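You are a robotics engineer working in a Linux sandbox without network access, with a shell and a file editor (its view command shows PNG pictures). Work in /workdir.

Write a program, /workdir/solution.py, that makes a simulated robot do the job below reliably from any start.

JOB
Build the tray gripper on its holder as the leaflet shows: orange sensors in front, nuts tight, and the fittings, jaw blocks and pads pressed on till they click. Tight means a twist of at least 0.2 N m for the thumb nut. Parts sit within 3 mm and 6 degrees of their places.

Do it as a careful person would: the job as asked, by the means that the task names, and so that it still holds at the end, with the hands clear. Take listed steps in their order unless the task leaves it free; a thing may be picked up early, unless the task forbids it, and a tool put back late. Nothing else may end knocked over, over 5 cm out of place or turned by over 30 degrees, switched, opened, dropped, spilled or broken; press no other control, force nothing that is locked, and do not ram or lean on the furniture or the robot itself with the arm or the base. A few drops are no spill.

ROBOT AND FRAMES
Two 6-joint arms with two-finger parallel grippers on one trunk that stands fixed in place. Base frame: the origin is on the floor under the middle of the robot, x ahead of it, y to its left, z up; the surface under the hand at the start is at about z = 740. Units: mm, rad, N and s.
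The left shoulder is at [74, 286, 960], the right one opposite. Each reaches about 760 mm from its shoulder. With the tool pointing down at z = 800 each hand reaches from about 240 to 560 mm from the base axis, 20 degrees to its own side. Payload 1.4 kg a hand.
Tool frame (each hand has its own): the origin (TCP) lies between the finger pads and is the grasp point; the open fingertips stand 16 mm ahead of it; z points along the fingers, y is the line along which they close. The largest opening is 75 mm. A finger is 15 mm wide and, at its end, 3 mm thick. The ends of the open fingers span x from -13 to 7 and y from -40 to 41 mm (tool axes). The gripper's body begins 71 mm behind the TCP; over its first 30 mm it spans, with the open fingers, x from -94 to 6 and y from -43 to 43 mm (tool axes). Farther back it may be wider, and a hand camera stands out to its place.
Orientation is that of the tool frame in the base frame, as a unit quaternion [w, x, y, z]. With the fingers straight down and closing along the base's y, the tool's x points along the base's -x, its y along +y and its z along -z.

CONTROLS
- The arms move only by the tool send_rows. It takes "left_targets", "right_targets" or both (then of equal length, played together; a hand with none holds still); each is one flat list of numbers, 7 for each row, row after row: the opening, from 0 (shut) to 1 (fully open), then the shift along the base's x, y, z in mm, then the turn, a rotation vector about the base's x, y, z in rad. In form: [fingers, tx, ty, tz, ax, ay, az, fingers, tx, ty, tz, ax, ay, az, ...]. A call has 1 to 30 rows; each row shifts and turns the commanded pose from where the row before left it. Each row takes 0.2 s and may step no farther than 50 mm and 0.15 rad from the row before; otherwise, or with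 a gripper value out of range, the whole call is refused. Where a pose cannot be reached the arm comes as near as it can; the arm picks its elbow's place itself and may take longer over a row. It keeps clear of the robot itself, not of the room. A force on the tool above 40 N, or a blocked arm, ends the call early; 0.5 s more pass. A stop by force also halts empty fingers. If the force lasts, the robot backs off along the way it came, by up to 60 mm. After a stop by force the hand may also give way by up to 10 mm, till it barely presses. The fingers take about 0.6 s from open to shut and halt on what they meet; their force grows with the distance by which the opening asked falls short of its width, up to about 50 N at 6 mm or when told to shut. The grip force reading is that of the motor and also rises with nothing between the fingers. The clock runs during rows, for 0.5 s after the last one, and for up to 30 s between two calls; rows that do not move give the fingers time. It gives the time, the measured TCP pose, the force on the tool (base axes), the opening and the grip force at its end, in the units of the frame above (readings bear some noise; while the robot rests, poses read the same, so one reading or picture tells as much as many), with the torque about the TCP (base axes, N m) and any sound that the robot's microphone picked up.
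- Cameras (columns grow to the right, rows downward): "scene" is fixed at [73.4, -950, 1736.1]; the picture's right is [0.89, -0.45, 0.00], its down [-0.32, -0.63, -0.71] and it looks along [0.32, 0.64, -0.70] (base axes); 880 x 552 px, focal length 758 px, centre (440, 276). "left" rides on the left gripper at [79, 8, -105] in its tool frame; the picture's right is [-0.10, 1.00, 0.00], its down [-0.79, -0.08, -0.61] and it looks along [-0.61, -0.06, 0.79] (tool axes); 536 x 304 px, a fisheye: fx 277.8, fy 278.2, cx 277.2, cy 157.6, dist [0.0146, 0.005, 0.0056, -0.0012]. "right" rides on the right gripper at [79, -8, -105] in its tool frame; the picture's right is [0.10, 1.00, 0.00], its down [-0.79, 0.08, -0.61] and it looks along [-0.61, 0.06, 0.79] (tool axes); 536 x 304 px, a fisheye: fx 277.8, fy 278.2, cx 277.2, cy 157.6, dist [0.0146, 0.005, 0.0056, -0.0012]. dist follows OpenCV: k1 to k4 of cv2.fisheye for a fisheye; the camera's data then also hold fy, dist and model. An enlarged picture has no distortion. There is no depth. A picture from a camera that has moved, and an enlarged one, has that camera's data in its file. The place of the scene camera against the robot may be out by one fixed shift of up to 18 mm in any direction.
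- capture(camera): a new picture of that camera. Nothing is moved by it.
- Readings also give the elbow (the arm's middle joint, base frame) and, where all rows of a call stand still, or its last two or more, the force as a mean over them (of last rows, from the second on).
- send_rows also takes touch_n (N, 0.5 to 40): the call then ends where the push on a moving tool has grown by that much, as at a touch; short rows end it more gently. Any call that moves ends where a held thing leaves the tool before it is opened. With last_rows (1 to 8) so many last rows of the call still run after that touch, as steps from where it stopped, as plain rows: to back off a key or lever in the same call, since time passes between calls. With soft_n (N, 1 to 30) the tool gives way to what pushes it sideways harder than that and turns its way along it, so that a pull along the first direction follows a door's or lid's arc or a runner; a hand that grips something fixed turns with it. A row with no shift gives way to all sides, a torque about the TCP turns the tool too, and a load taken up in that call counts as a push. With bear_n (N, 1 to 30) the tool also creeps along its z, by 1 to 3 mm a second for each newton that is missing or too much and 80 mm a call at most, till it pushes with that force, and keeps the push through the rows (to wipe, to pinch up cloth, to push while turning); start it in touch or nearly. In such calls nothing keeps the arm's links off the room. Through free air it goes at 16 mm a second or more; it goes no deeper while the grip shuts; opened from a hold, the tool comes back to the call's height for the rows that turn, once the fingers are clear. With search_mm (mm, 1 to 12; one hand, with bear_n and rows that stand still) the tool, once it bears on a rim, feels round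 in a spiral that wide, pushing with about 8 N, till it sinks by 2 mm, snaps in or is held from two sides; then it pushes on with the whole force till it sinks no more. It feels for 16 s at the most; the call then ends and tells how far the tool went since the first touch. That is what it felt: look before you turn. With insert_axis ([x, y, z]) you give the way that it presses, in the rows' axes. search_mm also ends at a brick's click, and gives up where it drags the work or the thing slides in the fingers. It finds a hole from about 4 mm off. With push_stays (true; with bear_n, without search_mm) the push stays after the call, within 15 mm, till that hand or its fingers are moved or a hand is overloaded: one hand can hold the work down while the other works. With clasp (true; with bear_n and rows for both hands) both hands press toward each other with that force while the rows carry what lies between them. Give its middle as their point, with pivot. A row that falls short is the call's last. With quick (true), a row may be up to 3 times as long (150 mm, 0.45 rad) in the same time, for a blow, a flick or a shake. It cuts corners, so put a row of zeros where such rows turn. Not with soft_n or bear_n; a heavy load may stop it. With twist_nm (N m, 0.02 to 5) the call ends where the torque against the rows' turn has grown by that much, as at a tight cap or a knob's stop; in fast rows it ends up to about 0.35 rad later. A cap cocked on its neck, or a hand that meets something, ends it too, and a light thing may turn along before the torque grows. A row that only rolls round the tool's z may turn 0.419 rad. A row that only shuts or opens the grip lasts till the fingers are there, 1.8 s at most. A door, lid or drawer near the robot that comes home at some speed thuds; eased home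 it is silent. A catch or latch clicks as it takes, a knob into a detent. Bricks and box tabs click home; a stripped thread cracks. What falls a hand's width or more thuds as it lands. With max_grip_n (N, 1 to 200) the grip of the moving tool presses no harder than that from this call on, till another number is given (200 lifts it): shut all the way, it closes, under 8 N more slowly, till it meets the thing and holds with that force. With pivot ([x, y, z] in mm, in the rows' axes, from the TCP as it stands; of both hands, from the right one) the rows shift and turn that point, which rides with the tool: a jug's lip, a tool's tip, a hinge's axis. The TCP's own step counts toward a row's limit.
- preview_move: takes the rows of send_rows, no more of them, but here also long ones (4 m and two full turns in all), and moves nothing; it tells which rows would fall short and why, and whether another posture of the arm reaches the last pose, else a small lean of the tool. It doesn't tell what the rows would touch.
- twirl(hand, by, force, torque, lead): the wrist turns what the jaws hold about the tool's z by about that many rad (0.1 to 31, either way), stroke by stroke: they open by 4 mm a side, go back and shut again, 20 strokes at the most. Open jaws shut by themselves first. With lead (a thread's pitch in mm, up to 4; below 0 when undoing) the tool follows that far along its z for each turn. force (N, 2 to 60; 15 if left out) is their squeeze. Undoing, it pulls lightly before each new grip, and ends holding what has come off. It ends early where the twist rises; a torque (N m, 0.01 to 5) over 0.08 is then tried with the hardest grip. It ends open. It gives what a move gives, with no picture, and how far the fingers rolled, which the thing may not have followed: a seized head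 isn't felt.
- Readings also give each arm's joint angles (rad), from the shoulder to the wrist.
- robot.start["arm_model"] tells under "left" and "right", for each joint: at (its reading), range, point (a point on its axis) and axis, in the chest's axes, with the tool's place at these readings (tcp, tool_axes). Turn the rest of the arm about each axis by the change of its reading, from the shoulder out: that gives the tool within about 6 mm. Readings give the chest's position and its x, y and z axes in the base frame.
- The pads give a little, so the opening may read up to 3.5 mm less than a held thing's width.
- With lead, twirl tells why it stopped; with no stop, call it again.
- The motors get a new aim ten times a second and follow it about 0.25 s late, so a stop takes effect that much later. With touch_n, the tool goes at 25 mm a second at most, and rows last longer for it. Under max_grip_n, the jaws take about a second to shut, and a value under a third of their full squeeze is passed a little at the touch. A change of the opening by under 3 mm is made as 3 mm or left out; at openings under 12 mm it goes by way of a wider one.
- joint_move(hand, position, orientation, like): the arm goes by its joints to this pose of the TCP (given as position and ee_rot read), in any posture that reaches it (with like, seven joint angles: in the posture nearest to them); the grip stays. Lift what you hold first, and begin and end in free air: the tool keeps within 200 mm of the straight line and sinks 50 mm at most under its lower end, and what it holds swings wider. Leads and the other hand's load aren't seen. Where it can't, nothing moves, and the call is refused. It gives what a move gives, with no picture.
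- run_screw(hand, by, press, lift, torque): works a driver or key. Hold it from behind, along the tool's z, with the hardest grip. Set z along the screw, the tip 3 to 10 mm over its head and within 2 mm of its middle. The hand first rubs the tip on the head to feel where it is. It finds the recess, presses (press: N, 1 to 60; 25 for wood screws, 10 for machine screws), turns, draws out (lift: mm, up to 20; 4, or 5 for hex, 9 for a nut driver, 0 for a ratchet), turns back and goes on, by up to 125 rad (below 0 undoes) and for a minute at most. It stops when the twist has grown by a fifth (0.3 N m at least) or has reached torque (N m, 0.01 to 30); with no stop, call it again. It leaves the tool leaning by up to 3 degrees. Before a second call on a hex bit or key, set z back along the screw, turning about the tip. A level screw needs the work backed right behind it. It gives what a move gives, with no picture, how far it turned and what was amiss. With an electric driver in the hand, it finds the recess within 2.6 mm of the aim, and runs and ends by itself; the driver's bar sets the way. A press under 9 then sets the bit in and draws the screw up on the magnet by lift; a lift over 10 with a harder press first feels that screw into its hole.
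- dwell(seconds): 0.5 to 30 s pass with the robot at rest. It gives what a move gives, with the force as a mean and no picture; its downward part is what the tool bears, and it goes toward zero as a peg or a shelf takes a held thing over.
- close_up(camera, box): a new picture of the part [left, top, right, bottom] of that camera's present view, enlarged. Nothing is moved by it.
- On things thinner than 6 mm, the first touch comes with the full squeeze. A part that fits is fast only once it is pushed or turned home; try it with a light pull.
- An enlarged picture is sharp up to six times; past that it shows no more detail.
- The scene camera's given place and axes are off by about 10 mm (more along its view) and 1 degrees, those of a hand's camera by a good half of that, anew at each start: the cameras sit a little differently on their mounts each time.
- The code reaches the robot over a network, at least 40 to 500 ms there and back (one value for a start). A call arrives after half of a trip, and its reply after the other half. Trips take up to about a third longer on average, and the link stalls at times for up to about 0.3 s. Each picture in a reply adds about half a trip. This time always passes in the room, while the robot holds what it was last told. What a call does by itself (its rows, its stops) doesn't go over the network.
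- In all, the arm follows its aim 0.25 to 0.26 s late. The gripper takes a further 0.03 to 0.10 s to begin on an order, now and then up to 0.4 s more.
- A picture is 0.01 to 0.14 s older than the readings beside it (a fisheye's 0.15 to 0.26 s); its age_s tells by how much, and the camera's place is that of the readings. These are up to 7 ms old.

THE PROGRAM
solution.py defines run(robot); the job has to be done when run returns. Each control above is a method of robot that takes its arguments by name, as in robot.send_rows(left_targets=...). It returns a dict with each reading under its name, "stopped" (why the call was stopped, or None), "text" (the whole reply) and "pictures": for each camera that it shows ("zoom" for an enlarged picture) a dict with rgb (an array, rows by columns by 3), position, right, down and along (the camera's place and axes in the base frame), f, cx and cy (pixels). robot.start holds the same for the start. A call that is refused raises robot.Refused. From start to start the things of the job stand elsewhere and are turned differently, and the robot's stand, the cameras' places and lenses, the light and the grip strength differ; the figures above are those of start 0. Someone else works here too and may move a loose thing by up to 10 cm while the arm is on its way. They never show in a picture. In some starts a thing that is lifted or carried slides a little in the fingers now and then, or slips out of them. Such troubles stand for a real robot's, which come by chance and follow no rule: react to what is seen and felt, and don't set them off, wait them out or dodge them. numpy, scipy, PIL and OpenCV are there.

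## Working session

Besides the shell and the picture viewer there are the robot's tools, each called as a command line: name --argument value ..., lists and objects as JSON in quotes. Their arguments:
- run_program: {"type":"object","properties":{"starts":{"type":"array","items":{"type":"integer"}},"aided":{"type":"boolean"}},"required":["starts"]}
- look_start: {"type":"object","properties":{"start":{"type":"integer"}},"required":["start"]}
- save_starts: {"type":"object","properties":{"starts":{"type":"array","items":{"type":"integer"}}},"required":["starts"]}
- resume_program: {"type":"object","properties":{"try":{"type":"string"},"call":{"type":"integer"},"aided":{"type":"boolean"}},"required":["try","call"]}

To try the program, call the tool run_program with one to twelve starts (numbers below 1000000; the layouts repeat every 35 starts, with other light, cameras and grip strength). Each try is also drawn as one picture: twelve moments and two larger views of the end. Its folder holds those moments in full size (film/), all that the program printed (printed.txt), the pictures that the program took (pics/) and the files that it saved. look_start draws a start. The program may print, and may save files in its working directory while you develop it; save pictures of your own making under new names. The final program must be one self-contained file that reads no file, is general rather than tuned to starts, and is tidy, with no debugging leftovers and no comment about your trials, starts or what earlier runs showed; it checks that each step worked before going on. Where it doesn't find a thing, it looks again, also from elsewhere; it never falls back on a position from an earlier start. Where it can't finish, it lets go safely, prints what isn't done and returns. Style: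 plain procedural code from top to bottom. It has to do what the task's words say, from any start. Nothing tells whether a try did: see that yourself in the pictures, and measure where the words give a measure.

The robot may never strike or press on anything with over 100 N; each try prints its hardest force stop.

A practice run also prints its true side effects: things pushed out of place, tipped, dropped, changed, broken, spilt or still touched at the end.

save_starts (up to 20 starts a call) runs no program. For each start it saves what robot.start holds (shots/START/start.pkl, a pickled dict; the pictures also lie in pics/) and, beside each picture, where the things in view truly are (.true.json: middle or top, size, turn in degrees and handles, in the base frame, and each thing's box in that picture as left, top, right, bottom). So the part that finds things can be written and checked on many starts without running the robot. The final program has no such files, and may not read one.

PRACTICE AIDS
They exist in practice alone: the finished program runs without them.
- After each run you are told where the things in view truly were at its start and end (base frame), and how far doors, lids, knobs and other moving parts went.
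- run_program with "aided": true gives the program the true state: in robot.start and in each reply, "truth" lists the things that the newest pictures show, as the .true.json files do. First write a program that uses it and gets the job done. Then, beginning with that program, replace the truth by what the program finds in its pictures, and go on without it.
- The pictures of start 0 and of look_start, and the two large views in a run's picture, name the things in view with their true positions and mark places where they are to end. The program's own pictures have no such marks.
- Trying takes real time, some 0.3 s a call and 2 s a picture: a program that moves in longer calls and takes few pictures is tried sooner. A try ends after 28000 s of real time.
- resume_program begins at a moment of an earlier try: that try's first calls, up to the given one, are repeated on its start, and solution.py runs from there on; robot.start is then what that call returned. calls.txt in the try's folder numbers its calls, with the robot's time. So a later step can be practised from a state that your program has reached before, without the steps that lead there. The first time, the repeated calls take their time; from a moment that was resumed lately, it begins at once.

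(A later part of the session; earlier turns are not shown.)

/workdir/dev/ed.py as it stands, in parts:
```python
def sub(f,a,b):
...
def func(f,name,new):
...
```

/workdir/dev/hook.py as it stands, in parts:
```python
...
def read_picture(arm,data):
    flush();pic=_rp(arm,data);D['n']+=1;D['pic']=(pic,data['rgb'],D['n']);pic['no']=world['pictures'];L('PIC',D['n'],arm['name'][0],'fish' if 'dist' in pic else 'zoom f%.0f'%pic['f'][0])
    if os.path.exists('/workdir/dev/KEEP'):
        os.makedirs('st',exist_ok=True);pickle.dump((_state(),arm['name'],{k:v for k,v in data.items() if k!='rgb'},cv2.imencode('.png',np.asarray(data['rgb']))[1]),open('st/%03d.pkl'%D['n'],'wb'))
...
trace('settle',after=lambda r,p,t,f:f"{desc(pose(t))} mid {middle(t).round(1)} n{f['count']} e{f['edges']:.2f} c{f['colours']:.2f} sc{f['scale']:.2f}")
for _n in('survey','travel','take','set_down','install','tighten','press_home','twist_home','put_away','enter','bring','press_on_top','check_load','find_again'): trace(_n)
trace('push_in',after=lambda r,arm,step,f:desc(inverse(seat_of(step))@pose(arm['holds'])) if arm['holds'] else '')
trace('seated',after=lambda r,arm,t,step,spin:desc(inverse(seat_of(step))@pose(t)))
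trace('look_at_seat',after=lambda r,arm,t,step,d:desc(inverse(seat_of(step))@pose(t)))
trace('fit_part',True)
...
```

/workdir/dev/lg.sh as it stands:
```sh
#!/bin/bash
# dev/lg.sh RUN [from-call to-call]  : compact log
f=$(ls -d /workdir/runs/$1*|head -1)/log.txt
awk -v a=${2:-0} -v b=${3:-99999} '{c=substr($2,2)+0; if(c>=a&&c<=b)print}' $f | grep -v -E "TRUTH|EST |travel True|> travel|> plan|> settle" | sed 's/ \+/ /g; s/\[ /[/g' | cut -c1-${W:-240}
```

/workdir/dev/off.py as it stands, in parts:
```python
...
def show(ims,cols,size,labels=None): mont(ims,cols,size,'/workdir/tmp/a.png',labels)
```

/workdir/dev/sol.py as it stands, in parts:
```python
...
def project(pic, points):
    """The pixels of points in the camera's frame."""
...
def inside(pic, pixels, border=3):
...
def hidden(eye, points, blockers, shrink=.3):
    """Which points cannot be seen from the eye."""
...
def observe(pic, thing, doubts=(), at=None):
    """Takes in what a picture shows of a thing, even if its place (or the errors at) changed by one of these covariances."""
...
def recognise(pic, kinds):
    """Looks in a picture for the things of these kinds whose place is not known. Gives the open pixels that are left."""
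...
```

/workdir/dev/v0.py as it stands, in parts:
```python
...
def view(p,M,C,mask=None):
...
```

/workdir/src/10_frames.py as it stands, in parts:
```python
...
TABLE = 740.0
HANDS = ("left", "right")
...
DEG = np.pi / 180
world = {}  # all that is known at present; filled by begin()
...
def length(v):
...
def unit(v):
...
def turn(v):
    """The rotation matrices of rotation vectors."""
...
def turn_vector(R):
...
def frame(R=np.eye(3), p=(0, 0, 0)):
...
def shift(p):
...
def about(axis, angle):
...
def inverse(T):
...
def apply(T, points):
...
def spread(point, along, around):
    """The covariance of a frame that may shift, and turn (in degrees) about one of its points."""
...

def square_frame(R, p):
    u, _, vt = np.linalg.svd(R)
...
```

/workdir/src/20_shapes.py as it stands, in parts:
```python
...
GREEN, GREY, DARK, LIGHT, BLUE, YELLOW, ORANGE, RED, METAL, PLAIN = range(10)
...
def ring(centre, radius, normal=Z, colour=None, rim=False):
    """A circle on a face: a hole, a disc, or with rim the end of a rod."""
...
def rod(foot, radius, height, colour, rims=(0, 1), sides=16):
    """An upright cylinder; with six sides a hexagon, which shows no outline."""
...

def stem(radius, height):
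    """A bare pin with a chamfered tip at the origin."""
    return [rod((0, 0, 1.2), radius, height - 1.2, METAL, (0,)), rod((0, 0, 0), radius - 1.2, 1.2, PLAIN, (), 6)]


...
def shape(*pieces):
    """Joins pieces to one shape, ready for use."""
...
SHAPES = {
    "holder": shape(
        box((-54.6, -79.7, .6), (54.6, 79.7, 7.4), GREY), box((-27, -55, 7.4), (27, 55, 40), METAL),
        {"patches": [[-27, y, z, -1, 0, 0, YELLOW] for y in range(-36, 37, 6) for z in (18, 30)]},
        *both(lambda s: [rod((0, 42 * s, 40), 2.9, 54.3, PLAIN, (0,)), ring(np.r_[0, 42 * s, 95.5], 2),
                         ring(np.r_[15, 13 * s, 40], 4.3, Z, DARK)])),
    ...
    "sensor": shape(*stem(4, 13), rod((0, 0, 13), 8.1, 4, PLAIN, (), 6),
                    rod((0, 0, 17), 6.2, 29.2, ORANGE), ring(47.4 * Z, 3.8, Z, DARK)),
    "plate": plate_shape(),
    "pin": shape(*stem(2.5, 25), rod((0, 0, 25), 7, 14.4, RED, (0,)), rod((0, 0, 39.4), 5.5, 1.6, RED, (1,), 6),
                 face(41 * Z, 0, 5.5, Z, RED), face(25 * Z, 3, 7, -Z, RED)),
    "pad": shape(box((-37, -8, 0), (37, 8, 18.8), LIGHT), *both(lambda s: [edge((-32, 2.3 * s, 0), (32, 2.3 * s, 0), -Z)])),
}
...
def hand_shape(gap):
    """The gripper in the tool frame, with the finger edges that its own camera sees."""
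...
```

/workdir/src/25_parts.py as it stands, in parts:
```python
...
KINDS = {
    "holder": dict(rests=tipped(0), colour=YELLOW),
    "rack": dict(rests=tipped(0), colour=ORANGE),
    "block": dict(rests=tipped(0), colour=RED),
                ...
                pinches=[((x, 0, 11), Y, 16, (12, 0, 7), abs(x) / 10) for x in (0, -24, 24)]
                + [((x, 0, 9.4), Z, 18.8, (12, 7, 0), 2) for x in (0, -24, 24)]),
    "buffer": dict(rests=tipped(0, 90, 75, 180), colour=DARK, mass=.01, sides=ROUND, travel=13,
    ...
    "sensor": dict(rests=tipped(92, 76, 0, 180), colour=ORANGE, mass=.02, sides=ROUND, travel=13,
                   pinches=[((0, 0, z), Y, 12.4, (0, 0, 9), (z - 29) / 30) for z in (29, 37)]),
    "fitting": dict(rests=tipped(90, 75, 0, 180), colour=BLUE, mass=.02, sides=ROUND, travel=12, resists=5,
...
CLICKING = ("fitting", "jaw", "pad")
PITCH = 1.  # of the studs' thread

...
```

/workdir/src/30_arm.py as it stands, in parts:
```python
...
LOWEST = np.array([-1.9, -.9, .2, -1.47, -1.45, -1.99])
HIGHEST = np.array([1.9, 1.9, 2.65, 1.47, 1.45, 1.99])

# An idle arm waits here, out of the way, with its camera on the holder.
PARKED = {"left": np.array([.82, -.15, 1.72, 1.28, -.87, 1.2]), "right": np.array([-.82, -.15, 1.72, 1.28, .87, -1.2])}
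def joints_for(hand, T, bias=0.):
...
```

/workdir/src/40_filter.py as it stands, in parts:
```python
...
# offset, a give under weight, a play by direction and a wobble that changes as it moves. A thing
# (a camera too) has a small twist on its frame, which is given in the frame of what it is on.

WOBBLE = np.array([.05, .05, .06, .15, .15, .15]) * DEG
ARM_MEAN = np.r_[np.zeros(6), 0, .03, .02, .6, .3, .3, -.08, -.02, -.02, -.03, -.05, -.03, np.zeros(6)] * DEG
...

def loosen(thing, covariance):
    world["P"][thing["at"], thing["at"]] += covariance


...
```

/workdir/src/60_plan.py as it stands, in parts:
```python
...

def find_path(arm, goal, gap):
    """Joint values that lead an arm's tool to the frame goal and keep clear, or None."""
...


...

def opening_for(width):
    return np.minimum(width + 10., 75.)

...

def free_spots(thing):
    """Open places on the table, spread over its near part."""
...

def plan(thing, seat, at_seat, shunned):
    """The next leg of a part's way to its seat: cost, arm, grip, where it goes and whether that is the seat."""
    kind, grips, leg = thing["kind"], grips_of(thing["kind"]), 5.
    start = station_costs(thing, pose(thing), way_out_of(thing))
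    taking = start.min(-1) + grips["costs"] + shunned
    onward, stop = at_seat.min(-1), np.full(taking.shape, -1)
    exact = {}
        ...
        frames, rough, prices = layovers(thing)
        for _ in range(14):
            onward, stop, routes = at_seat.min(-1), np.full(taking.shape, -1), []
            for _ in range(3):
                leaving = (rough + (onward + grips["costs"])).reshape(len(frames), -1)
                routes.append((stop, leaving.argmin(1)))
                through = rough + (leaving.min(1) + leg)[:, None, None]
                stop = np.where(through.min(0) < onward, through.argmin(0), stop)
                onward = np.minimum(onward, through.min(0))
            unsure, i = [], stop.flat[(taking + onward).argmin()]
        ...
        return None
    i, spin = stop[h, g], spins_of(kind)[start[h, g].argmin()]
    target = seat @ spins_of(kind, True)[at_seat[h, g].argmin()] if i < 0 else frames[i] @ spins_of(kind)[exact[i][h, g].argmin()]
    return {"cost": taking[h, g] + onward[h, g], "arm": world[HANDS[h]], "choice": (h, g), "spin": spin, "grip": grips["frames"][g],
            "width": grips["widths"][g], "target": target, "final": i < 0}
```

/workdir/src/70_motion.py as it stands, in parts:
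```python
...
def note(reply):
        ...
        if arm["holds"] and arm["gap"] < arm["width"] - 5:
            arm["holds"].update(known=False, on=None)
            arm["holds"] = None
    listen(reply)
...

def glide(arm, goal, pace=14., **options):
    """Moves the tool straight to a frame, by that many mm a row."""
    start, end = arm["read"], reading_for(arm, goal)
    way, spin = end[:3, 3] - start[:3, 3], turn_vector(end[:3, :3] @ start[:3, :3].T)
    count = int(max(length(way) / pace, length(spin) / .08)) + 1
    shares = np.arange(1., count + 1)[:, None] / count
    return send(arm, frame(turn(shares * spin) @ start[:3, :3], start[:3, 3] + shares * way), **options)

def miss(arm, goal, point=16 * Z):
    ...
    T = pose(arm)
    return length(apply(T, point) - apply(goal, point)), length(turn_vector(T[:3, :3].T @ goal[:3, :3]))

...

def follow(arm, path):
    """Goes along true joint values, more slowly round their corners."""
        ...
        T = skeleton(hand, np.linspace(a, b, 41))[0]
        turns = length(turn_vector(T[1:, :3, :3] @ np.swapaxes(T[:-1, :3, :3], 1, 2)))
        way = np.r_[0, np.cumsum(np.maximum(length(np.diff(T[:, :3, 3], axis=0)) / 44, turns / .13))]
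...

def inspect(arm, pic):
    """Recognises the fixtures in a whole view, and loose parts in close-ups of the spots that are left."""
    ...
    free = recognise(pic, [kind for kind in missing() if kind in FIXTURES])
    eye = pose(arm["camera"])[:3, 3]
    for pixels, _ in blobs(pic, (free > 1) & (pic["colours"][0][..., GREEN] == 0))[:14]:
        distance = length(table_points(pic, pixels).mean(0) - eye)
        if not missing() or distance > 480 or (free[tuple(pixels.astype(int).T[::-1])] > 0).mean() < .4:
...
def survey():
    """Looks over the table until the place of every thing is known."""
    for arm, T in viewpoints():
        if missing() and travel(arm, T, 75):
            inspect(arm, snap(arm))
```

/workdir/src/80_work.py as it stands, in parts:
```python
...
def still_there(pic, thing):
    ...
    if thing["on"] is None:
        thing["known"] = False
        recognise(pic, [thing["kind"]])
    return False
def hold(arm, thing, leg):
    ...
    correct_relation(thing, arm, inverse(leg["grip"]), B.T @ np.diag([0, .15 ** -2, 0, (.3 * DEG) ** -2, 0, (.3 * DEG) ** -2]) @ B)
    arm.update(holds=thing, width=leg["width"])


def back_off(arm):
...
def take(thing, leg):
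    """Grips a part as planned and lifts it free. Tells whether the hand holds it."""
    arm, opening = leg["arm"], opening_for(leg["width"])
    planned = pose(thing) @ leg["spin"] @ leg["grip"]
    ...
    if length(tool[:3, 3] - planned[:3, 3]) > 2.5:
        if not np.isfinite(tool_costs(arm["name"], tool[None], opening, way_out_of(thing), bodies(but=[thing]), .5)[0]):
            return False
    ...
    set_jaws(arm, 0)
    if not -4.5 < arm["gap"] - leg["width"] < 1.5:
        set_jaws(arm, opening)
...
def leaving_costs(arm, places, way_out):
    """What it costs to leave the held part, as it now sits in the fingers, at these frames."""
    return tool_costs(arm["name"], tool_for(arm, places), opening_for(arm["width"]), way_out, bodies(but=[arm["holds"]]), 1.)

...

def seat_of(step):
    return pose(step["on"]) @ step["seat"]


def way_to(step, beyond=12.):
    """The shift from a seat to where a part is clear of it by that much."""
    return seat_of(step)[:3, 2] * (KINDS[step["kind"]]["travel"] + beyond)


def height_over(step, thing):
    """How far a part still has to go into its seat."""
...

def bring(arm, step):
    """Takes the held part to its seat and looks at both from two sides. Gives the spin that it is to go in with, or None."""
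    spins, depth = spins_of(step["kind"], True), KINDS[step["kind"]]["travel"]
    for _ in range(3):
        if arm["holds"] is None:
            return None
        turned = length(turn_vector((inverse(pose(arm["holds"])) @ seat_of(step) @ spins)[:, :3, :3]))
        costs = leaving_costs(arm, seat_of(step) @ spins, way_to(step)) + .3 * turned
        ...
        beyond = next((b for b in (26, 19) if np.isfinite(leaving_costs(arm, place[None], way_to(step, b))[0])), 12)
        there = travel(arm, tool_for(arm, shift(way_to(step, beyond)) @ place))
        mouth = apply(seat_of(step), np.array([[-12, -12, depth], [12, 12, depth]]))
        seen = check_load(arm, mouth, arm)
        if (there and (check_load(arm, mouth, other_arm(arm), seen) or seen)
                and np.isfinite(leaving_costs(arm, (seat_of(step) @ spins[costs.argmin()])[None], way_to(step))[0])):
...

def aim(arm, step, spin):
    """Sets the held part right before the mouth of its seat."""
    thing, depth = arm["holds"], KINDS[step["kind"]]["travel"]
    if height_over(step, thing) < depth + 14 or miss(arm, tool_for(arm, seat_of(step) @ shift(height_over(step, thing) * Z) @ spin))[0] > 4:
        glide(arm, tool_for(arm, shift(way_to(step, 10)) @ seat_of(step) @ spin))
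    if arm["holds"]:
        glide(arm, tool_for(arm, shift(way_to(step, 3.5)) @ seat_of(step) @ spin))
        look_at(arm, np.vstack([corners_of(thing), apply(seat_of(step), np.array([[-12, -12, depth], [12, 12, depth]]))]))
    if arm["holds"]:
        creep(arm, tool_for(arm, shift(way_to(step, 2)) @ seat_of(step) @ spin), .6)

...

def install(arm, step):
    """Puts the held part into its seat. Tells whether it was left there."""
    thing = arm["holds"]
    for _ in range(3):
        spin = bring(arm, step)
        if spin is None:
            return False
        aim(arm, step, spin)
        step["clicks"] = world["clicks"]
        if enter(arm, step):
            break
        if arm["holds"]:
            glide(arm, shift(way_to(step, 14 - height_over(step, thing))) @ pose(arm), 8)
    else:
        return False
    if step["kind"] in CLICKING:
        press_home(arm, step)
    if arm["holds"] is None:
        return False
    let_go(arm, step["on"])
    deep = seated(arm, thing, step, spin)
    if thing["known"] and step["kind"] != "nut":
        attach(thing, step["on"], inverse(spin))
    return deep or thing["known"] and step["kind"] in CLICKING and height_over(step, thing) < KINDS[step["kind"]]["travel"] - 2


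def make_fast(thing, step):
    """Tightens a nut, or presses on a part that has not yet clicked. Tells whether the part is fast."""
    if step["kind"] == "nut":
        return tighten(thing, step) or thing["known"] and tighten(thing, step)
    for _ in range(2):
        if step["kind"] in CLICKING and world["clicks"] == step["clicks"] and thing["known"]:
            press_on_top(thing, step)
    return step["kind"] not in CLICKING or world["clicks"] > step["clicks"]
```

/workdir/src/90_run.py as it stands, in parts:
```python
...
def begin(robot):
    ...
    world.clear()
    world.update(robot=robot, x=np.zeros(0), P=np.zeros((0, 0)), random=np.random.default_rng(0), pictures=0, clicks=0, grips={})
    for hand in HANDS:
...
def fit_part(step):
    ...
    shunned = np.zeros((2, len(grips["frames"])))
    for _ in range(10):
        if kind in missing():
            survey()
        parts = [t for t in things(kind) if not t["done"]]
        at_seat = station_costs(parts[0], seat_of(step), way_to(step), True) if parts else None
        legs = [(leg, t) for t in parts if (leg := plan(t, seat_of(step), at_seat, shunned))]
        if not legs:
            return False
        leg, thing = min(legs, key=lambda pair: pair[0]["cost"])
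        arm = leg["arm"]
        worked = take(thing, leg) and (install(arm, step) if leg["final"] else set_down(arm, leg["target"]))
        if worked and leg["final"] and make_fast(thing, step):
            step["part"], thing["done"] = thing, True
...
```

```bash
cd /workdir; for r in 012 013 014 015 017_start1; do echo == $r; W=330 dev/lg.sh $r | grep -E "> install|< push_in|since the first|< enter|heard" | sed -E 's/^ *[0-9.]+ c[0-9]+ //; s/.*(heard[^}]*).*/\1/; s/< push_in ([0-9.-]+|inf) .*tilt/p\1 t/; s/TEXT.*(since the first.{0,60}).*/FEEL \1/; s/> install (l|r)[a-z]* /\n\1 /; s/< enter //' | tr '\n' ' ' | sed -E 's/ (l|r) (dowel|adapter|head|nut|fitting|jaw|buffer|sensor|plate|pin|pad)/\n\1 \2/g' | cut -c1-260; echo; done
```

```text
== 012
p6.13 t0.2 

== 013

== 014

r nut [0. 0. 0.] yaw-60.0 tilt0.0 p6.6 t0.1 True  
r fitting [0. 0. 0.] yaw75.0 tilt0.0 p12.11 t0.2 p3.07 t0.1 True  p2.48 t0.1 p2.13 t0.1 heard': 'snap' heard: snap p0.24 t0.1 p-1.94 t0.5 p-5.67 t0.8 

== 015

r fitting [0. 0. 0.] yaw75.0 tilt0.0 p2.63 t0.1 True  p1.85 t0.1 p1.4 t0.1 heard': 'snap' heard: snap p-0.11 t0.3 
r fitting [0. 0. 0.] yaw75.0 tilt0.0 p0.22 t0.3 True  p-0.08 t0.3 heard': 'snap' heard: snap p-1.27 t0.2 
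l jaw [0. 0. 0.] yaw0.0 tilt0.0 p6.01 t0.5 send_ l n2 o0 [0. 0. 0.] {'bear_n': 9, 'search_mm': 4, 'insert_axis': [-0.0, -0.0, -1.0]} -> t567.5 [426.6, -118.0, 853.7] F [-2.2, -0.8, 8.1] T [-0.01, 0.09, 0.01] gap 24.0 49.6 {'the left tool went since the first t
l jaw [0. 0. 0.] yaw0.0 tilt0.0 p1.24 t0.2 True  p0.94 t0.2 heard': 'snap' heard: snap p-0.44 t0.3 
r buffer [0. 0. 0.] yaw0.0 tilt0.0 p13.45 t0.4 send_ r n2 o0 [0. 0. 0.] {'bear_n': 9, 'search_mm': 4, 'insert_axis': [-0.0, 0.0, -1.0]} -> t631.6 [475.8, -124.1, 875.1] F [0.6, 0.8, 0.8] T [0.02, 0.01, 0.0] gap 14.4 49.8 row 2: it sank and bears again, or is h
l buffer [0. 0. 0.] yaw0.0 tilt0.0 p0.87 t0.3 True  
r sensor [0. 0. 0.] yaw30.0 tilt0.0 False  

== 017_start1

l adapter p38.56 t0.2 p-0.59 t0.4 True  
l head p28.18 t0.5 p24.66 t0.7 send_ l n2 o0 [0. 0. 0.] {'bear_n': 9, 'search_mm': 4, 'insert_axis': [-0.0, 0.0, -1.0]} -> t167.1 [480.7, 98.3, 810.1] F [-0.2, 1.1, -1.8] T [0.07, 0.08, -0.01] gap 51.8 51.6 row 2: it sank and bears again, or is held from two s
l jaw p1.71 t0.3 True  heard': 'snap' heard: snap p0.16 t0.2 
l jaw p6.17 t0.7 p0.63 t1.2 True  p0.7 t1.4 heard': 'snap' heard: snap p-0.5 t1.4 
r sensor p11.06 t0.3 send_ r n2 o0 [0. 0. 0.] {'bear_n': 9, 'search_mm': 4, 'insert_axis': [0.0, 0.0, -1.0]} -> t322.1 [427.6, 21.9, 877.6] F [-1.7, -0.5, 5.9] T [0.06, 0.01, 0.02] gap 11.8 50.7 {'the right tool went since the first touch': [0.5, 0.0, -0.2]} F
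l sensor p1.18 t0.4 True  
r plate p20.86 t0.3 send_ r n2 o0 [0. 0. 0.] {'bear_n': 9, 'search_mm': 4, 'insert_axis': [0.0, 0.0, -1.0]} -> t400.5 [481.1, 24.9, 931.6] F [-0.2, 0.8, 2.9] T [-0.02, 0.2, -0.03] gap 3.4 51.0 row 2: it sank and bears again, or is held from two sides [reset] {
l plate p15.84 t0.2 p-0.83 t0.4 True  
r pin p22.72 t0.7 p-1.31 t0.6 True  
l pin 
l pin p23.77 t2.4 send_ l n2 o0 [0. 0. 0.] {'bear_n': 9, 'search_mm': 4, 'insert_axis': [0.02, -1.0, -0.0]} -> t558.5 [478.0, 218.4, 851.9] F [-2.1, 8.5, 0.3] T [0.06, -0.01, 0.06] gap 12.5 50.9 {'the left tool went since the first touch': [1.1, -2.1, -1.7]} F
l pin p24.47 t0.1 send_ l n2 o0 [0. 0. 0.] {'bear_n': 9, 'search_mm': 4, 'insert_axis': [0.02, -1.0, 0.0]} -> t657.0 [474.0, 203.5, 845.3] F [0.3, 8.9, 3.3] T [-0.04, -0.04, -0.09] gap 12.5 51.2 {'the left tool went since the first touch': [-2.2, 0.1, -1.3]} F
r pad p1.79 t0.5 True  p0.58 t1.3 p0.03 t1.5 heard': 'snap' heard: snap p-1.9 t3.4 
```

```bash
cd /workdir; cat > /tmp/e1.py <<'E'
import sys;sys.path.insert(0,'/workdir/dev')
from ed import *
sub('20_shapes.py','''def stem(radius, height):
    """A bare pin with a chamfered tip at the origin."""
    return [rod((0, 0, 1.2), radius, height - 1.2, METAL, (0,)), rod((0, 0, 0), radius - 1.2, 1.2, PLAIN, (), 6)]''',
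'''def stem(radius, height, tip=1.2):
    """A bare pin with a chamfered tip at the origin."""
    return [rod((0, 0, tip), radius, height - tip, METAL, (0,)), rod((0, 0, 0), radius - 1.2, tip, PLAIN, (), 6)]''')
sub('20_shapes.py','rod((0, 0, 17), 6.2, 29.2, ORANGE), ring(47.4 * Z, 3.8, Z, DARK)),','rod((0, 0, 17), 6.4, 29.2, ORANGE), ring(47.1 * Z, 5.3), ring(47.3 * Z, 3.96, Z, DARK)),')
sub('20_shapes.py','shape(*stem(2.5, 25), rod((0, 0, 25), 7, 14.4, RED, (0,)), rod((0, 0, 39.4), 5.5, 1.6, RED, (1,), 6),','shape(*stem(2.5, 25.4, 1.6), rod((0, 0, 25.4), 7, 14.1, RED), rod((0, 0, 39.5), 5.5, 1.5, RED, (1,), 6),')
sub('20_shapes.py','(37, 8, 18.8), LIGHT)','(37, 8, 18.6), LIGHT)')
sub('25_parts.py','Y, 12.4, (0, 0, 9)','Y, 13, (0, 0, 9)')
sub('25_parts.py','Z, 18.8, (12','Z, 18.6, (12')
sub('30_arm.py','''HIGHEST = np.array([1.9, 1.9, 2.65, 1.47, 1.45, 1.99])
''','''HIGHEST = np.array([1.9, 1.9, 2.65, 1.47, 1.45, 1.99])
STIFFNESS = np.array([350, 520, 320, 28, 25, 15]) * 1e3  # N mm per rad
''')
sub('10_frames.py','''def square_frame(''','''def between(start, end, count):
    """That many frames on the straight way from start to end."""
    shares = np.arange(1., count + 1)[:, None] / count
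    spin = turn_vector(end[:3, :3] @ start[:3, :3].T)
    return frame(turn(shares * spin) @ start[:3, :3], start[:3, 3] + shares * (end[:3, 3] - start[:3, 3]))


def angle_between(T, U):
    return length(turn_vector(np.swapaxes(T[..., :3, :3], -1, -2) @ U[..., :3, :3]))


def square_frame(''')
sub('40_filter.py','''def loosen(''','''def forget(thing):
    """Gives up a thing's place. It is most likely to be found near there."""
    world["odds"] = np.exp(-.5 * (length((TABLE_GRID - middle(thing))[:, :2]) / 75) ** 2) + .004
    thing.update(known=False, on=None)


def loosen(''')
sub('40_filter.py','''WOBBLE = np''','''TABLE_GRID = np.stack(np.meshgrid(np.arange(190, 811, 20.), np.arange(-640, 641, 20.), [TABLE + 9]), axis=-1).reshape(-1, 3)
WOBBLE = np''')
sub('40_filter.py','''(a camera too) has a small twist on its frame, which is given in the frame of what it is on.
''','''(a camera too) has a small twist on its frame, which is given in the frame of what it is on.
# world["odds"] tells how likely each point of TABLE_GRID is to hold a thing that is missing.
''')

# ---- planning
func('60_plan.py','find_path','''
def stops_near(arm, T):
    """Joint values through which a tool may leave the frame T, or come to it."""
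    inward, end = unit((BASE[arm["name"]] - T[:3, 3]) * [1, 1, 0]), joints_for(arm["name"], T)[0]
    stops = [shift(up * Z + back * inward) @ T for up in (0, 40, 90, 160) for back in (0, 70, 150) if up or back]
    stops += [shift(up * Z) @ T @ shift(-45 * Z) for up in (0, 50)]
    q, margin = joints_for(arm["name"], np.array(stops), bias_of(arm))
    return [*q[margin > 0], *(np.r_[end[0], upper, 1.4, wrist, end[4] / 2, end[5]] for upper, wrist in ((0, 1.1), (.25, .5)))]


def odd_stops(arm, T, is_clear):
    """Stops in any direction that a hemmed-in tool can reach from the frame T, the highest first."""
    end = joints_for(arm["name"], T)[0]
    q = end + world["random"].normal(size=(150, 6)) * [.2, .2, .25, .3, .3, .3]
    q = np.clip(q, LOWEST + bias_of(arm), HIGHEST + bias_of(arm))
    heights = balls_at(arm["name"], skeleton(arm["name"], q)[0], 0.)[0][..., 2].min(1)
    return [stop for stop in q[np.argsort(-heights)[:90]] if is_clear(end, stop, 3)][:8]


def find_path(arm, goal, gap):
    """Joint values that lead an arm's tool to the frame goal and keep clear, or None."""
    hand, load, other = arm["name"], load_points(arm), other_arm(arm)
    obstacles, ends = bodies(but=[arm["holds"]]) + [(hand_shape(other["gap"]), pose(other))], np.array([pose(arm), goal])
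    tight, low = (robot_clearance(hand, ends, gap, *args, load) - 1 for args in ((obstacles, 14), ([], 60)))

    def effort(a, b):
        tips = skeleton(hand, a)[0][..., :3, 3] - skeleton(hand, b)[0][..., :3, 3]
        return np.maximum(length(tips) / 300, np.abs(a - b).max(-1) * .9) + .15

    def is_clear(a, b, ample):
        """The room that is asked for grows from what there is at the ends; with ample room, so does the height."""
        T = skeleton(hand, np.linspace(a, b, int(effort(a, b) * 30) + 2))[0]
        away = length(T[:, None, :3, 3] - ends[:, :3, 3])
        if ample > 10 and (robot_clearance(hand, T, gap, [], 60, load) < np.minimum(55, (low + .3 * away).min(1))).any():
            return False
        needed = np.minimum(ample, (tight + .002 * (ample - 3) ** 2 * away).min(1))
        return (robot_clearance(hand, T, gap, obstacles, 14, load) >= needed).all()

    q = np.array([*joints_for(hand, ends)[0], *stops_near(arm, ends[0]), *stops_near(arm, ends[1])])
    for i, ample in enumerate((13, 8, 8, 3)):
        if i == 2:
            q = np.array([*q, *odd_stops(arm, ends[0], is_clear), *odd_stops(arm, ends[1], is_clear)])
        costs, checked = effort(q[:, None], q), set()
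        while (route := shortest_route(costs)) and len(checked) < 400:
            legs = [leg for leg in zip(route, route[1:]) if leg not in checked]
            if not legs:
                return q[route]
            for a, b in legs:
                checked |= {(a, b), (b, a)}
                if not is_clear(q[a], q[b], ample):
                    costs[a, b] = costs[b, a] = np.inf
                    break
    return None
''')
func('60_plan.py','station_costs','''
def station_costs(thing, T, way_out, seated=False, slack=0., skew=0.):
    """The cost of taking or leaving a part at the frame T, by arm, grip and spin of the part.
    With a skew, the fingers come at that angle about the vertical, so that they turn the part as they shut."""
    grips, obstacles = grips_of(thing["kind"]), bodies(but=[] if skew else [thing])
    tools = T @ skewed(thing, skew) @ spins_of(thing["kind"], seated) @ grips["frames"][:, None]
    gaps = opening_for(grips["widths"], skew)[:, None]
    return np.array([tool_costs(hand, tools, gaps, way_out, obstacles, slack) for hand in HANDS])
''')
func('60_plan.py','opening_for','''
def opening_for(width, skew=0.):
    return np.minimum(width + 10. + 70 * abs(skew), 75.)


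def skewed(thing, skew):
    """A turn of a part about the vertical through its middle, in its own frame."""
    centre = SHAPES[thing["kind"]]["middle"]
    return shift(centre) @ about(pose(thing)[2, :3], skew) @ shift(-centre)
''')
sub('60_plan.py','def plan(thing, seat, at_seat, shunned):','def plan(thing, seat, at_seat, shunned, slack, skew):')
sub('60_plan.py','start = station_costs(thing, pose(thing), way_out_of(thing))\n    taking = start.min(-1) + grips["costs"] + shunned\n',
 'start = station_costs(thing, pose(thing), way_out_of(thing), False, slack, skew)\n    taking = start.min(-1) + grips["costs"] + shunned\n    if not np.isfinite(taking.min() + at_seat.min()):\n        return None\n')
sub('60_plan.py','i, spin = stop[h, g], spins_of(kind)[start[h, g].argmin()]','i, spin = stop[h, g], skewed(thing, skew) @ spins_of(kind)[start[h, g].argmin()]')
sub('60_plan.py','''"arm": world[HANDS[h]], "choice": (h, g), "spin": spin, "grip": grips["frames"][g],
            "width": grips["widths"][g], "target": target, "final": i < 0}
''','''"arm": world[HANDS[h]], "spin": spin, "grip": grips["frames"][g],
            "width": grips["widths"][g], "slack": slack, "skew": skew, "target": target, "final": i < 0}


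def next_leg(step, shunned):
    """The part that is best taken for a step and its next leg, by bolder grips where there is no safe one. None if there is none."""
    parts = [t for t in things(step["kind"]) if not t["done"]]
    for slack, skews in ((0, [0]), (1, [0]), (.5, [-15, 15]), (2, [0]), (1, [-30, 30]), (1.5, [-45, 45])) if parts else ():
        at_seat = station_costs(parts[0], seat_of(step), way_to(step), True, slack)
        legs = [(t, leg) for t in parts for skew in skews if t["on"] is None or not skew
                if (leg := plan(t, seat_of(step), at_seat, shunned, slack, skew * DEG))]
        if legs:
            return min(legs, key=lambda pair: pair[1]["cost"])
    return None
''')
sub('60_plan.py','''def free_spots(''','''def seat_of(step):
    return pose(step["on"]) @ step["seat"]


def way_to(step, beyond=12.):
    """The shift from a seat to where a part is clear of it by that much."""
    return seat_of(step)[:3, 2] * (KINDS[step["kind"]]["travel"] + beyond)


def free_spots(''')
func('80_work.py','seat_of','');func('80_work.py','way_to','')

# ---- motion
sub('70_motion.py','''            arm["holds"].update(known=False, on=None)
''','''            forget(arm["holds"])
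''')
func('70_motion.py','send','''
def send(arm, frames=(), rest=1, shut=(), start=None, **options):
    """Sends the tool through frames, given as it would read them, with the fingers shut in those rows.
    Its aim is taken to be at start, or else where it is. Gives the last reply."""
    hand, before = arm["name"], arm["read"]
    frames = np.array([before if start is None else start, *frames])
    steps = [np.r_[b[:3, 3] - a[:3, 3], turn_vector(b[:3, :3] @ a[:3, :3].T)] for a, b in zip(frames, frames[1:])]
    rows = [[arm["opening"] * (i not in shut), *map(float, step)] for i, step in enumerate(steps + [np.zeros(6)] * rest)]
    for i in range(0, len(rows), 30):
        reply = world["robot"].send_rows(**{hand + "_targets": sum(rows[i:i + 30], [])}, **options)
        note(reply)
        if reply["stopped"]:
            break
    free = len(frames) > 1 and start is None and not reply["stopped"]
    q = joints_for(hand, frames if free else np.array([before, arm["read"]]))[0]
    for change in np.diff(q, axis=0):
        arm["lag"] = np.clip(arm["lag"] + change / .0016, -1, 1)
    shake(arm, np.abs(q[-1] - q[0]).max(), .02)
    return reply
''')
func('70_motion.py','glide','''
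def glide(arm, goal, pace=14., **options):
    """Moves the tool straight to a frame, by that many mm a row."""
    start, end = arm["read"], reading_for(arm, goal)
    count = int(max(length(end[:3, 3] - start[:3, 3]) / pace, angle_between(start, end) / .08)) + 1
    return send(arm, between(start, end, count), **options)
''')
sub('70_motion.py','length(turn_vector(T[:3, :3].T @ goal[:3, :3]))','angle_between(T, goal)')
sub('70_motion.py','turns = length(turn_vector(T[1:, :3, :3] @ np.swapaxes(T[:-1, :3, :3], 1, 2)))','turns = angle_between(T[1:], T[:-1])')
sub('70_motion.py','''def follow(''','''def lean(arm, force, point, ahead=0.):
    """Goes a few mm ahead, presses with a point of the tool, and eases off again.
    Each joint's aim is set off by just what it gives under that force, so nothing is twisted or pushed aside."""
    hand, as_read, count = arm["name"], arm["read"] @ inverse(pose(arm)), int(length(force) / 6) + 2
    force = as_read[:3, :3] @ force
    there = shift(ahead * unit(force)) @ arm["read"]
    q = joints_for(hand, there)[0]
    _, points, axes = skeleton(hand, q)
    give = np.cross(axes, apply(as_read, point) - points) @ force / STIFFNESS
    give = np.clip(q + give, np.minimum(q, LOWEST), np.maximum(q, HIGHEST)) - q
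    count = max(count, int(np.abs(give).sum() / .1) + 1)
    aims = [*between(arm["read"], there, 2)] * (ahead > 0) + [*skeleton(hand, q + np.outer(np.linspace(0, 1, count + 1), give))[0]]
    if not send(arm, aims, start=arm["read"])["stopped"]:
        send(arm, between(aims[-1], arm["read"], count), 0, start=aims[-1])


def follow(''')
sub('70_motion.py','''    eye = pose(arm["camera"])[:3, 3]
    for pixels''','''    eye = pose(arm["camera"])[:3, 3]
    world["odds"] *= 1 - .8 * sight(arm, pose(arm), TABLE_GRID, bodies())
    for pixels''')
sub('70_motion.py','''def inspect(''','''def sight(arm, T, points, obstacles=None):
    """How well, from 0 to 1, an arm's camera sees points with the tool at the frames T. With obstacles, for one frame."""
    camera = T @ arm["camera"]["base"]
    seen = apply(inverse(camera), points)
    pixels = project(arm["lens"], seen)
    well = inside(arm["lens"], pixels, 25) * (pixels[..., 1] < arm["lens"]["centre"][1] + 20) * np.clip(1.7 - length(seen) / 300, 0, 1)
    return well if obstacles is None else well * ~hidden(camera[:3, 3], points, obstacles + [(hand_shape(75), T)])


def go_and_see(points, been, but=()):
    """Takes the camera that can do it best to a new place from which these points show. Gives its arm, or None."""
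    views, obstacles = [], bodies(but)
    for arm in (world[hand] for hand in HANDS if not world[hand]["holds"]):
        q = world["random"].uniform((-1.4, -.4, .6, 0, -.8, -1.6), (1.4, 1.3, 2.4, 1.4, .8, 1.6), (6000, 6))
        tools = skeleton(arm["name"], q)[0]
        eyes = tools @ arm["camera"]["base"]
        fine = (tools[:, 2, 3] > TABLE + 90) & (tools[:, 0, 3] > 240) & (eyes[:, 2, 2] < -.5)
        tools = tools[fine & np.all([length(eyes[:, :3, 3] - eye) > 110 for eye in been + [0 * Z]], axis=0)]
        tools = tools[np.argsort(-sight(arm, tools, points).mean(1) + .1 * length(tools[:, :3, 3] - points.mean(0)) / 300)[:60]]
        tools = tools[robot_clearance(arm["name"], tools, 75., bodies(), 30) > 25][:14]
        views += [(sight(arm, T, points, obstacles).mean() + .05 * (not arm["parked"]), arm, T) for T in tools]
    for _, arm, T in sorted(views, key=lambda view: -view[0])[:3]:
        if travel(arm, T, 75):
            been.append(pose(arm["camera"])[:3, 3])
            return arm
    return None


def inspect(''')
sub('70_motion.py','''            inspect(arm, snap(arm))
''','''            inspect(arm, snap(arm))
    seek(KINDS, 5)


def seek(kinds, views):
    """Looks where missing things are most likely to be, from ever new places, until all of these kinds are found."""
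    been = []
    for _ in range(views):
        if not set(kinds) & set(missing()):
            return
        odds = world["odds"] * np.all([distance_to(body, apply(inverse(T), TABLE_GRID)) > 3 for body, T in bodies()], axis=0)
        if arm := go_and_see(world["random"].choice(TABLE_GRID, 120, p=odds / odds.sum()), been):
            inspect(arm, snap(arm))
''')
sub('70_motion.py','"""Looks over the table until the place of every thing is known."""','"""Looks over the whole table for all things."""')

# ---- work
sub('80_work.py','''        thing["known"] = False
        recognise(pic, [thing["kind"]])''','''        forget(thing)
        recognise(pic, [thing["kind"]])''')
sub('80_work.py','''    arm.update(holds=thing, width=leg["width"])
''','''    arm.update(holds=thing, width=leg["width"])
    loosen(thing, play(thing, 8 * abs(leg["skew"]) * np.r_[1, 1, 0], (0, 0, abs(leg["skew"]) / 2 / DEG)))
''')
sub('80_work.py','arm, opening = leg["arm"], opening_for(leg["width"])','arm, opening = leg["arm"], opening_for(leg["width"], leg["skew"])')
sub('80_work.py','way_out_of(thing), bodies(but=[thing]), .5)[0]):','way_out_of(thing), bodies(but=[thing]), leg["slack"] + .5)[0]):')
sub('80_work.py','< arm["gap"] - leg["width"] < 1.5:','< arm["gap"] - leg["width"] < 1.5 + 25 * abs(leg["skew"]):')
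sub('80_work.py','''way_out, bodies(but=[arm["holds"]]), 1.)''','''way_out, bodies(but=[arm["holds"]]), arm["slack"] + 1)''')
sub('80_work.py','arm.update(holds=thing, width=leg["width"])','arm.update(holds=thing, width=leg["width"], slack=min(leg["slack"], 1))')
sub('80_work.py','turned = length(turn_vector((inverse(pose(arm["holds"])) @ seat_of(step) @ spins)[:, :3, :3]))','turned = angle_between(pose(arm["holds"]), seat_of(step) @ spins)')
sub('80_work.py','''        there = travel(arm, tool_for(arm, shift(way_to(step, beyond)) @ place))
''','''        if not travel(arm, tool_for(arm, shift(way_to(step, beyond)) @ place)):
            return None
''')
sub('80_work.py','if (there and (check_load','if ((check_load')
func('80_work.py','aim','''
def aim(arm, step, spin):
    """Sets the held part close before the mouth of its seat, and takes its bearings there."""
    thing, depth = arm["holds"], KINDS[step["kind"]]["travel"]
    if height_over(step, thing) < depth + 14 or miss(arm, tool_for(arm, seat_of(step) @ shift(height_over(step, thing) * Z) @ spin))[0] > 4:
        glide(arm, tool_for(arm, shift(way_to(step, 10)) @ seat_of(step) @ spin))
    if arm["holds"]:
        glide(arm, tool_for(arm, shift(way_to(step, 3.5)) @ seat_of(step) @ spin))
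        check_load(arm, mouth_of(step), arm)
''')
sub('80_work.py','''        mouth = apply(seat_of(step), np.array([[-12, -12, depth], [12, 12, depth]]))
        seen = check_load(arm, mouth, arm)
        if ((check_load(arm, mouth, other_arm(arm), seen) or seen)''','''        seen = check_load(arm, mouth_of(step), arm)
        if ((check_load(arm, mouth_of(step), other_arm(arm), seen) or seen)''')
sub('80_work.py','''    spins, depth = spins_of(step["kind"], True), KINDS[step["kind"]]["travel"]
    for _ in range(3):''','''    spins = spins_of(step["kind"], True)
    for _ in range(2):''')
sub('80_work.py','''def height_over(''','''def mouth_of(step):
    """Points round the place at which a part enters its seat."""
    return apply(seat_of(step), np.array([[-12, -12, 0], [12, 12, 0]]) + KINDS[step["kind"]]["travel"] * Z)


def height_over(''')
func('80_work.py','feel','''
def lean_in(arm, step, force, ahead=0.):
    """Presses the held part along its seat's axis and in no other way. Gives how far it still has to go."""
    if arm["holds"]:
        lean(arm, -force * seat_of(step)[:3, 2], pose(arm["holds"])[:3, 3], ahead)
    return height_over(step, arm["holds"]) if arm["holds"] else np.inf


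def find_mouth(arm, step, spin):
    """Tries the held part at the mouth of its seat and then round it. Tells whether it went in."""
    depth = KINDS[step["kind"]]["travel"]
    for aside in [0 * X, *(1.7 * about(Z, np.r_[0, 2, 4, 1, 3, 5] * np.pi / 3)[:, :3, 0])]:
        if arm["holds"] and height_over(step, arm["holds"]) < depth + .5:
            glide(arm, shift(way_to(step, 3 - height_over(step, arm["holds"]))) @ pose(arm), rest=0)
        if arm["holds"] is None:
            return False
        creep(arm, tool_for(arm, seat_of(step) @ shift(aside + (depth + 2) * Z) @ spin), .6, pinch_to_tip(arm))
        if lean_in(arm, step, 7, 4) < depth - 3.2:
            return True
    return False
'''.replace('pinch_to_tip(arm)','relation(arm["holds"], arm)[0][:3, 3]'))
func('80_work.py','enter','''
def slide_in(arm, step):
    """Slides the held part into its seat as far as it goes lightly, and eases it where it sticks. Tells whether it got there."""
    deep_enough, stalls = KINDS[step["kind"]].get("resists", 0) + 1.8, 0
    height = push_in(arm, step, 6)
    while arm["holds"] and height > deep_enough and stalls < 3 and not clicked(step):
        if stalls == 1:
            send(arm, rest=2, bear_n=9, search_mm=4, insert_axis=(-seat_of(step)[:3, 2]).tolist())
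        else:
            lean_in(arm, step, 11 + 2 * stalls)
        before, height = height, push_in(arm, step, 6)
        stalls += height > before - 2
    return arm["holds"] is not None and (height <= deep_enough or clicked(step))
''')
sub('80_work.py','''def bring(''','''def clicked(step):
    return step["kind"] in CLICKING and world["clicks"] > step["clicks"]


def bring(''')
func('80_work.py','look_at_seat','''
def look_at_seat(arm, thing, step, doubt, views=0):
    """Looks at a part that is on its seat; if need be also with the other camera, and from more places. Tells whether it showed."""
    doubt, been = without_spin(step["kind"], doubt), [pose(arm["camera"])[:3, 3]]
    for i in range(2 + views):
        viewer = (arm, other_arm(arm))[i] if i < 2 else go_and_see(corners_of(thing), been, [thing])
        if viewer and observe(look_at(viewer, corners_of(thing), [thing], 70 if i == 0 else 45), thing, [doubt]):
            return True
    return False
''')
func('80_work.py','seated','''
def find_on_seat(arm, thing, step, spin=np.eye(4)):
    """Looks how a part that was let go sits on its seat, and forgets its place if it is not there. Tells whether it is."""
    depth = np.clip(height_over(step, thing), 0, KINDS[step["kind"]].get("thread", 0))
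    sigma = spread(np.zeros(3), (.25, .25, .5), KINDS[step["kind"]].get("play", (1, 1, .6)))
    put(thing, step["on"], step["seat"] @ shift(depth * Z) @ spin, without_spin(step["kind"], sigma))
    if not (look_at_seat(arm, thing, step, spread(np.zeros(3), (.8, .8, 4), 3), 3) or clicked(step)):
        forget(thing)
    elif step["kind"] != "nut":
        attach(thing, step["on"], inverse(spin))
    return thing["known"]
''')
func('80_work.py','press_home','')
func('80_work.py','press_on_top','''
def press_on_top(thing, step, forces):
    """Presses on a part that is on its seat with the shut fingertips, ever harder till it clicks."""
    axis, top = seat_of(step)[:3, 2], SHAPES[step["kind"]]["high"][2]
    tools = np.array([shift((top + 4) * Z) @ about(Z, yaw * DEG) @ about(Y, (180 - tilt) * DEG) @ shift(-16 * Z - 5 * np.sign(tilt) * X)
                      for yaw in range(0, 360, 15) for tilt in range(-54, 64, 9)])
    costs = np.array([tool_costs(hand, pose(thing) @ tools, 0., 12 * axis, bodies(but=[thing]), 1) + 6 * (1 + tools[:, 2, 2]) for hand in HANDS])
    hand, best = np.unravel_index(costs.argmin(), costs.shape)
    arm = world[HANDS[hand]]
    if not np.isfinite(costs.min()) or not travel(arm, shift(12 * axis) @ pose(thing) @ tools[best], 0):
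        return
    observe(look_at(arm, corners_of(thing), [thing]), thing)
    creep(arm, pose(thing) @ tools[best], 1.)
    push(arm, -(height_over(step, thing) + 12) * axis, 5)
    for force in forces:
        if not clicked(step):
            lean(arm, -force * axis, apply(pose(thing), top * Z))
    glide(arm, shift(25 * axis) @ pose(thing) @ tools[best], rest=2)
    find_on_seat(arm, thing, step)
''')
func('80_work.py','install','''
def install(arm, step):
    """Puts the held part into its seat and lets go. Tells whether it is there."""
    thing, step["clicks"] = arm["holds"], world["clicks"]
    for _ in range(3):
        spin = bring(arm, step) if arm["holds"] else None
        if spin is None:
            break
        aim(arm, step, spin)
        find_mouth(arm, step, spin)
        if slide_in(arm, step):
            for force in PRESSES if step["kind"] in CLICKING else ():
                if not clicked(step):
                    lean_in(arm, step, force)
            if arm["holds"]:
                let_go(arm, step["on"])
                return find_on_seat(arm, thing, step, spin)
        if arm["holds"]:
            glide(arm, shift(way_to(step, 14 - height_over(step, thing))) @ pose(arm), 8)
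    if arm["holds"] or length(pose(arm)[:3, 3] - seat_of(step)[:3, 3]) > 170:
        return False
    set_jaws(arm, opening_for(arm["width"]))
    back_off(arm)
    put(thing, step["on"], step["seat"] @ shift(KINDS[step["kind"]].get("thread", 0) * Z), np.eye(6))
    return find_on_seat(arm, thing, step)
''')
func('80_work.py','make_fast','''
def make_fast(thing, step):
    """Tightens a nut, or presses on a part that is not yet home. Tells whether all is well with the part."""
    if step["kind"] == "nut":
        return tighten(thing, step) or thing["known"] and tighten(thing, step)
    for tries in range(3):
        if clicked(step) if step["kind"] in CLICKING else thing["known"] and height_over(step, thing) < 2.1:
            return True
        if tries < 2 and thing["known"] and height_over(step, thing) < KINDS[step["kind"]]["travel"] - 2:
            press_on_top(thing, step, PRESSES[1:] if step["kind"] in CLICKING else PRESSES[:1])
    return False
''')
sub('25_parts.py','''PITCH = 1.''','''PRESSES = (15, 21, 27, 33)  # the forces by which they are pressed on, one after the other
PITCH = 1.''')
sub('90_run.py','pictures=0, clicks=0, grips={})','pictures=0, clicks=0, grips={},\n                 odds=np.where((np.abs(TABLE_GRID[:, 1]) < 520) & (TABLE_GRID[:, 0] < 740), 1, .1))')
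sub('90_run.py','''    for _ in range(10):
        if kind in missing():
            survey()
        parts = [t for t in things(kind) if not t["done"]]
        at_seat = station_costs(parts[0], seat_of(step), way_to(step), True) if parts else None
        legs = [(leg, t) for t in parts if (leg := plan(t, seat_of(step), at_seat, shunned))]
        if not legs:
            return False
        leg, thing = min(legs, key=lambda pair: pair[0]["cost"])
        arm = leg["arm"]
''','''    for _ in range(14):
        seek([kind], 12)
        choice = next_leg(step, shunned)
        if choice is None:
            return False
        thing, leg = choice
        arm = leg["arm"]
''')
E
python3 /tmp/e1.py && python3 build.py dev/hook.py && python3 -c "
import sys;sys.path.insert(0,'dev');import sol"; cat dev/tp.py
```

```text
2173 lines
# offline test of the planner on the saved layouts
import sys,time,pickle,json,types
from sol import *
from tv import NAMES
def layout(s):
    st=pickle.load(open(f'/workdir/shots/{s}/start.pkl','rb'));begin(types.SimpleNamespace(start=st));T={}
    for c in('scene','left','right'):
        for t in json.load(open(f'/workdir/shots/{s}/pics/000_{c}.true.json'))['things']: T[(NAMES[t['name']],tuple(t['centre']))]=t
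    S=np.min([k[1] for k in T if k[0]=='sensor'],0)[:2];rnd=np.random.default_rng(s)
    def add(kind,on,F): put(next(t for t in world['things'] if t['kind']==kind and not t['known']),on,F,np.eye(6)*1e-6)
    for k,d in dict(holder=(130,304),rack=(24,24),stand=(189,89),block=(134,-46),leaflet=(370,190)).items():
        add(k,None,shift((*(S+d),740)))
        for kk,F in KIT.get(k,()): add(kk,things(k)[0],F)
    for (k,c),t in T.items():
        if k in('sensor','fitting','plate','pin'): continue
        R=np.eye(4) if t['tilt']<45 else about(X,np.pi/2) if k=='jaw' else about(Y,np.pi/2)
        add(k,None,resting(k,about(Z,(t['yaw']+90)*DEG)@R,*c[:2]))
    for t in world['things']:
        while not t['known']:
            k=t['kind'];o=things(k)[0];p=middle(o)+np.r_[rnd.uniform(-130,130,2),0]
            if p[0]>240 and p[0]<680 and min(distance_to(b,apply(inverse(F),p)[None])[0] for b,F in bodies())>SHAPES[k]['radius']+10:
                add(k,None,resting(k,about(Z,rnd.uniform(0,6.3))@(about(X,np.pi/2) if k=='jaw' and rnd.random()<.5 else np.eye(4)),*p[:2]))
    for h in HANDS: world['x'][world[h]['at']]=0; world[h]['read']=skeleton(h,PARKED[h])[0]
def desc(T): return f"t{np.degrees(np.arccos(np.clip(-T[2,2],-1,1)))*(1 if T[2,0]<=0.01 else -1):.0f}s{np.degrees(np.arcsin(np.clip(abs(T[2,1]),0,1))):.0f}"
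if __name__=='__main__':
  for s in eval(sys.argv[1]):
    layout(s);t0=time.time();H=things('holder')[0];out=[];legs=0
    for kind,seat in STEPS:
        goal=pose(H)@seat;cands=[t for t in things(kind) if not t['done']]
        at=station_costs(cands[0],goal,goal[:3,2]*(KINDS[kind]['travel']+12),True);txt=''
        for n in range(5):
            ps=[(plan(t,goal,at,0),t) for t in cands];ps=[p for p in ps if p[0]]
            if not ps: txt+=' NONE';t=cands[0];break
            p,t=min(ps,key=lambda p:p[0]['cost']);cands=[t];legs+=1;arm=p['arm']
            A=pose(t)@p['spin']@p['grip'];B=p['target']@p['grip']
            txt+=f" {arm['name'][0]}[{p['cost']:.0f} w{p['width']:.0f} {desc(A)}>{desc(B)}]"
            if 'path' in sys.argv:
                if find_path(arm,A@shift(-BACK_OFF*Z),opening_for(p['width'])) is None: txt+='NOPATH1'
                arm['read']=shift(way_out_of(t))@A;put(t,arm,inverse(p['grip']),np.eye(6)*1e-6);arm['holds']=t
                if find_path(arm,shift(goal[:3,2]*(KINDS[kind]['travel']+12) if p['final'] else 30*Z)@B,p['width']) is None: txt+='NOPATH2'
                arm['holds']=None;arm['read']=B@shift(-BACK_OFF*Z)
            put(t,None,p['target'],np.eye(6)*1e-6)
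            if p['final']: break
        put(t,H,seat,np.eye(6)*1e-6);t['done']=True;out.append(kind+txt)
    print(s,pose(H)[:2,3],f'{time.time()-t0:.0f}s legs {legs}:',' | '.join(out),flush=True)
```

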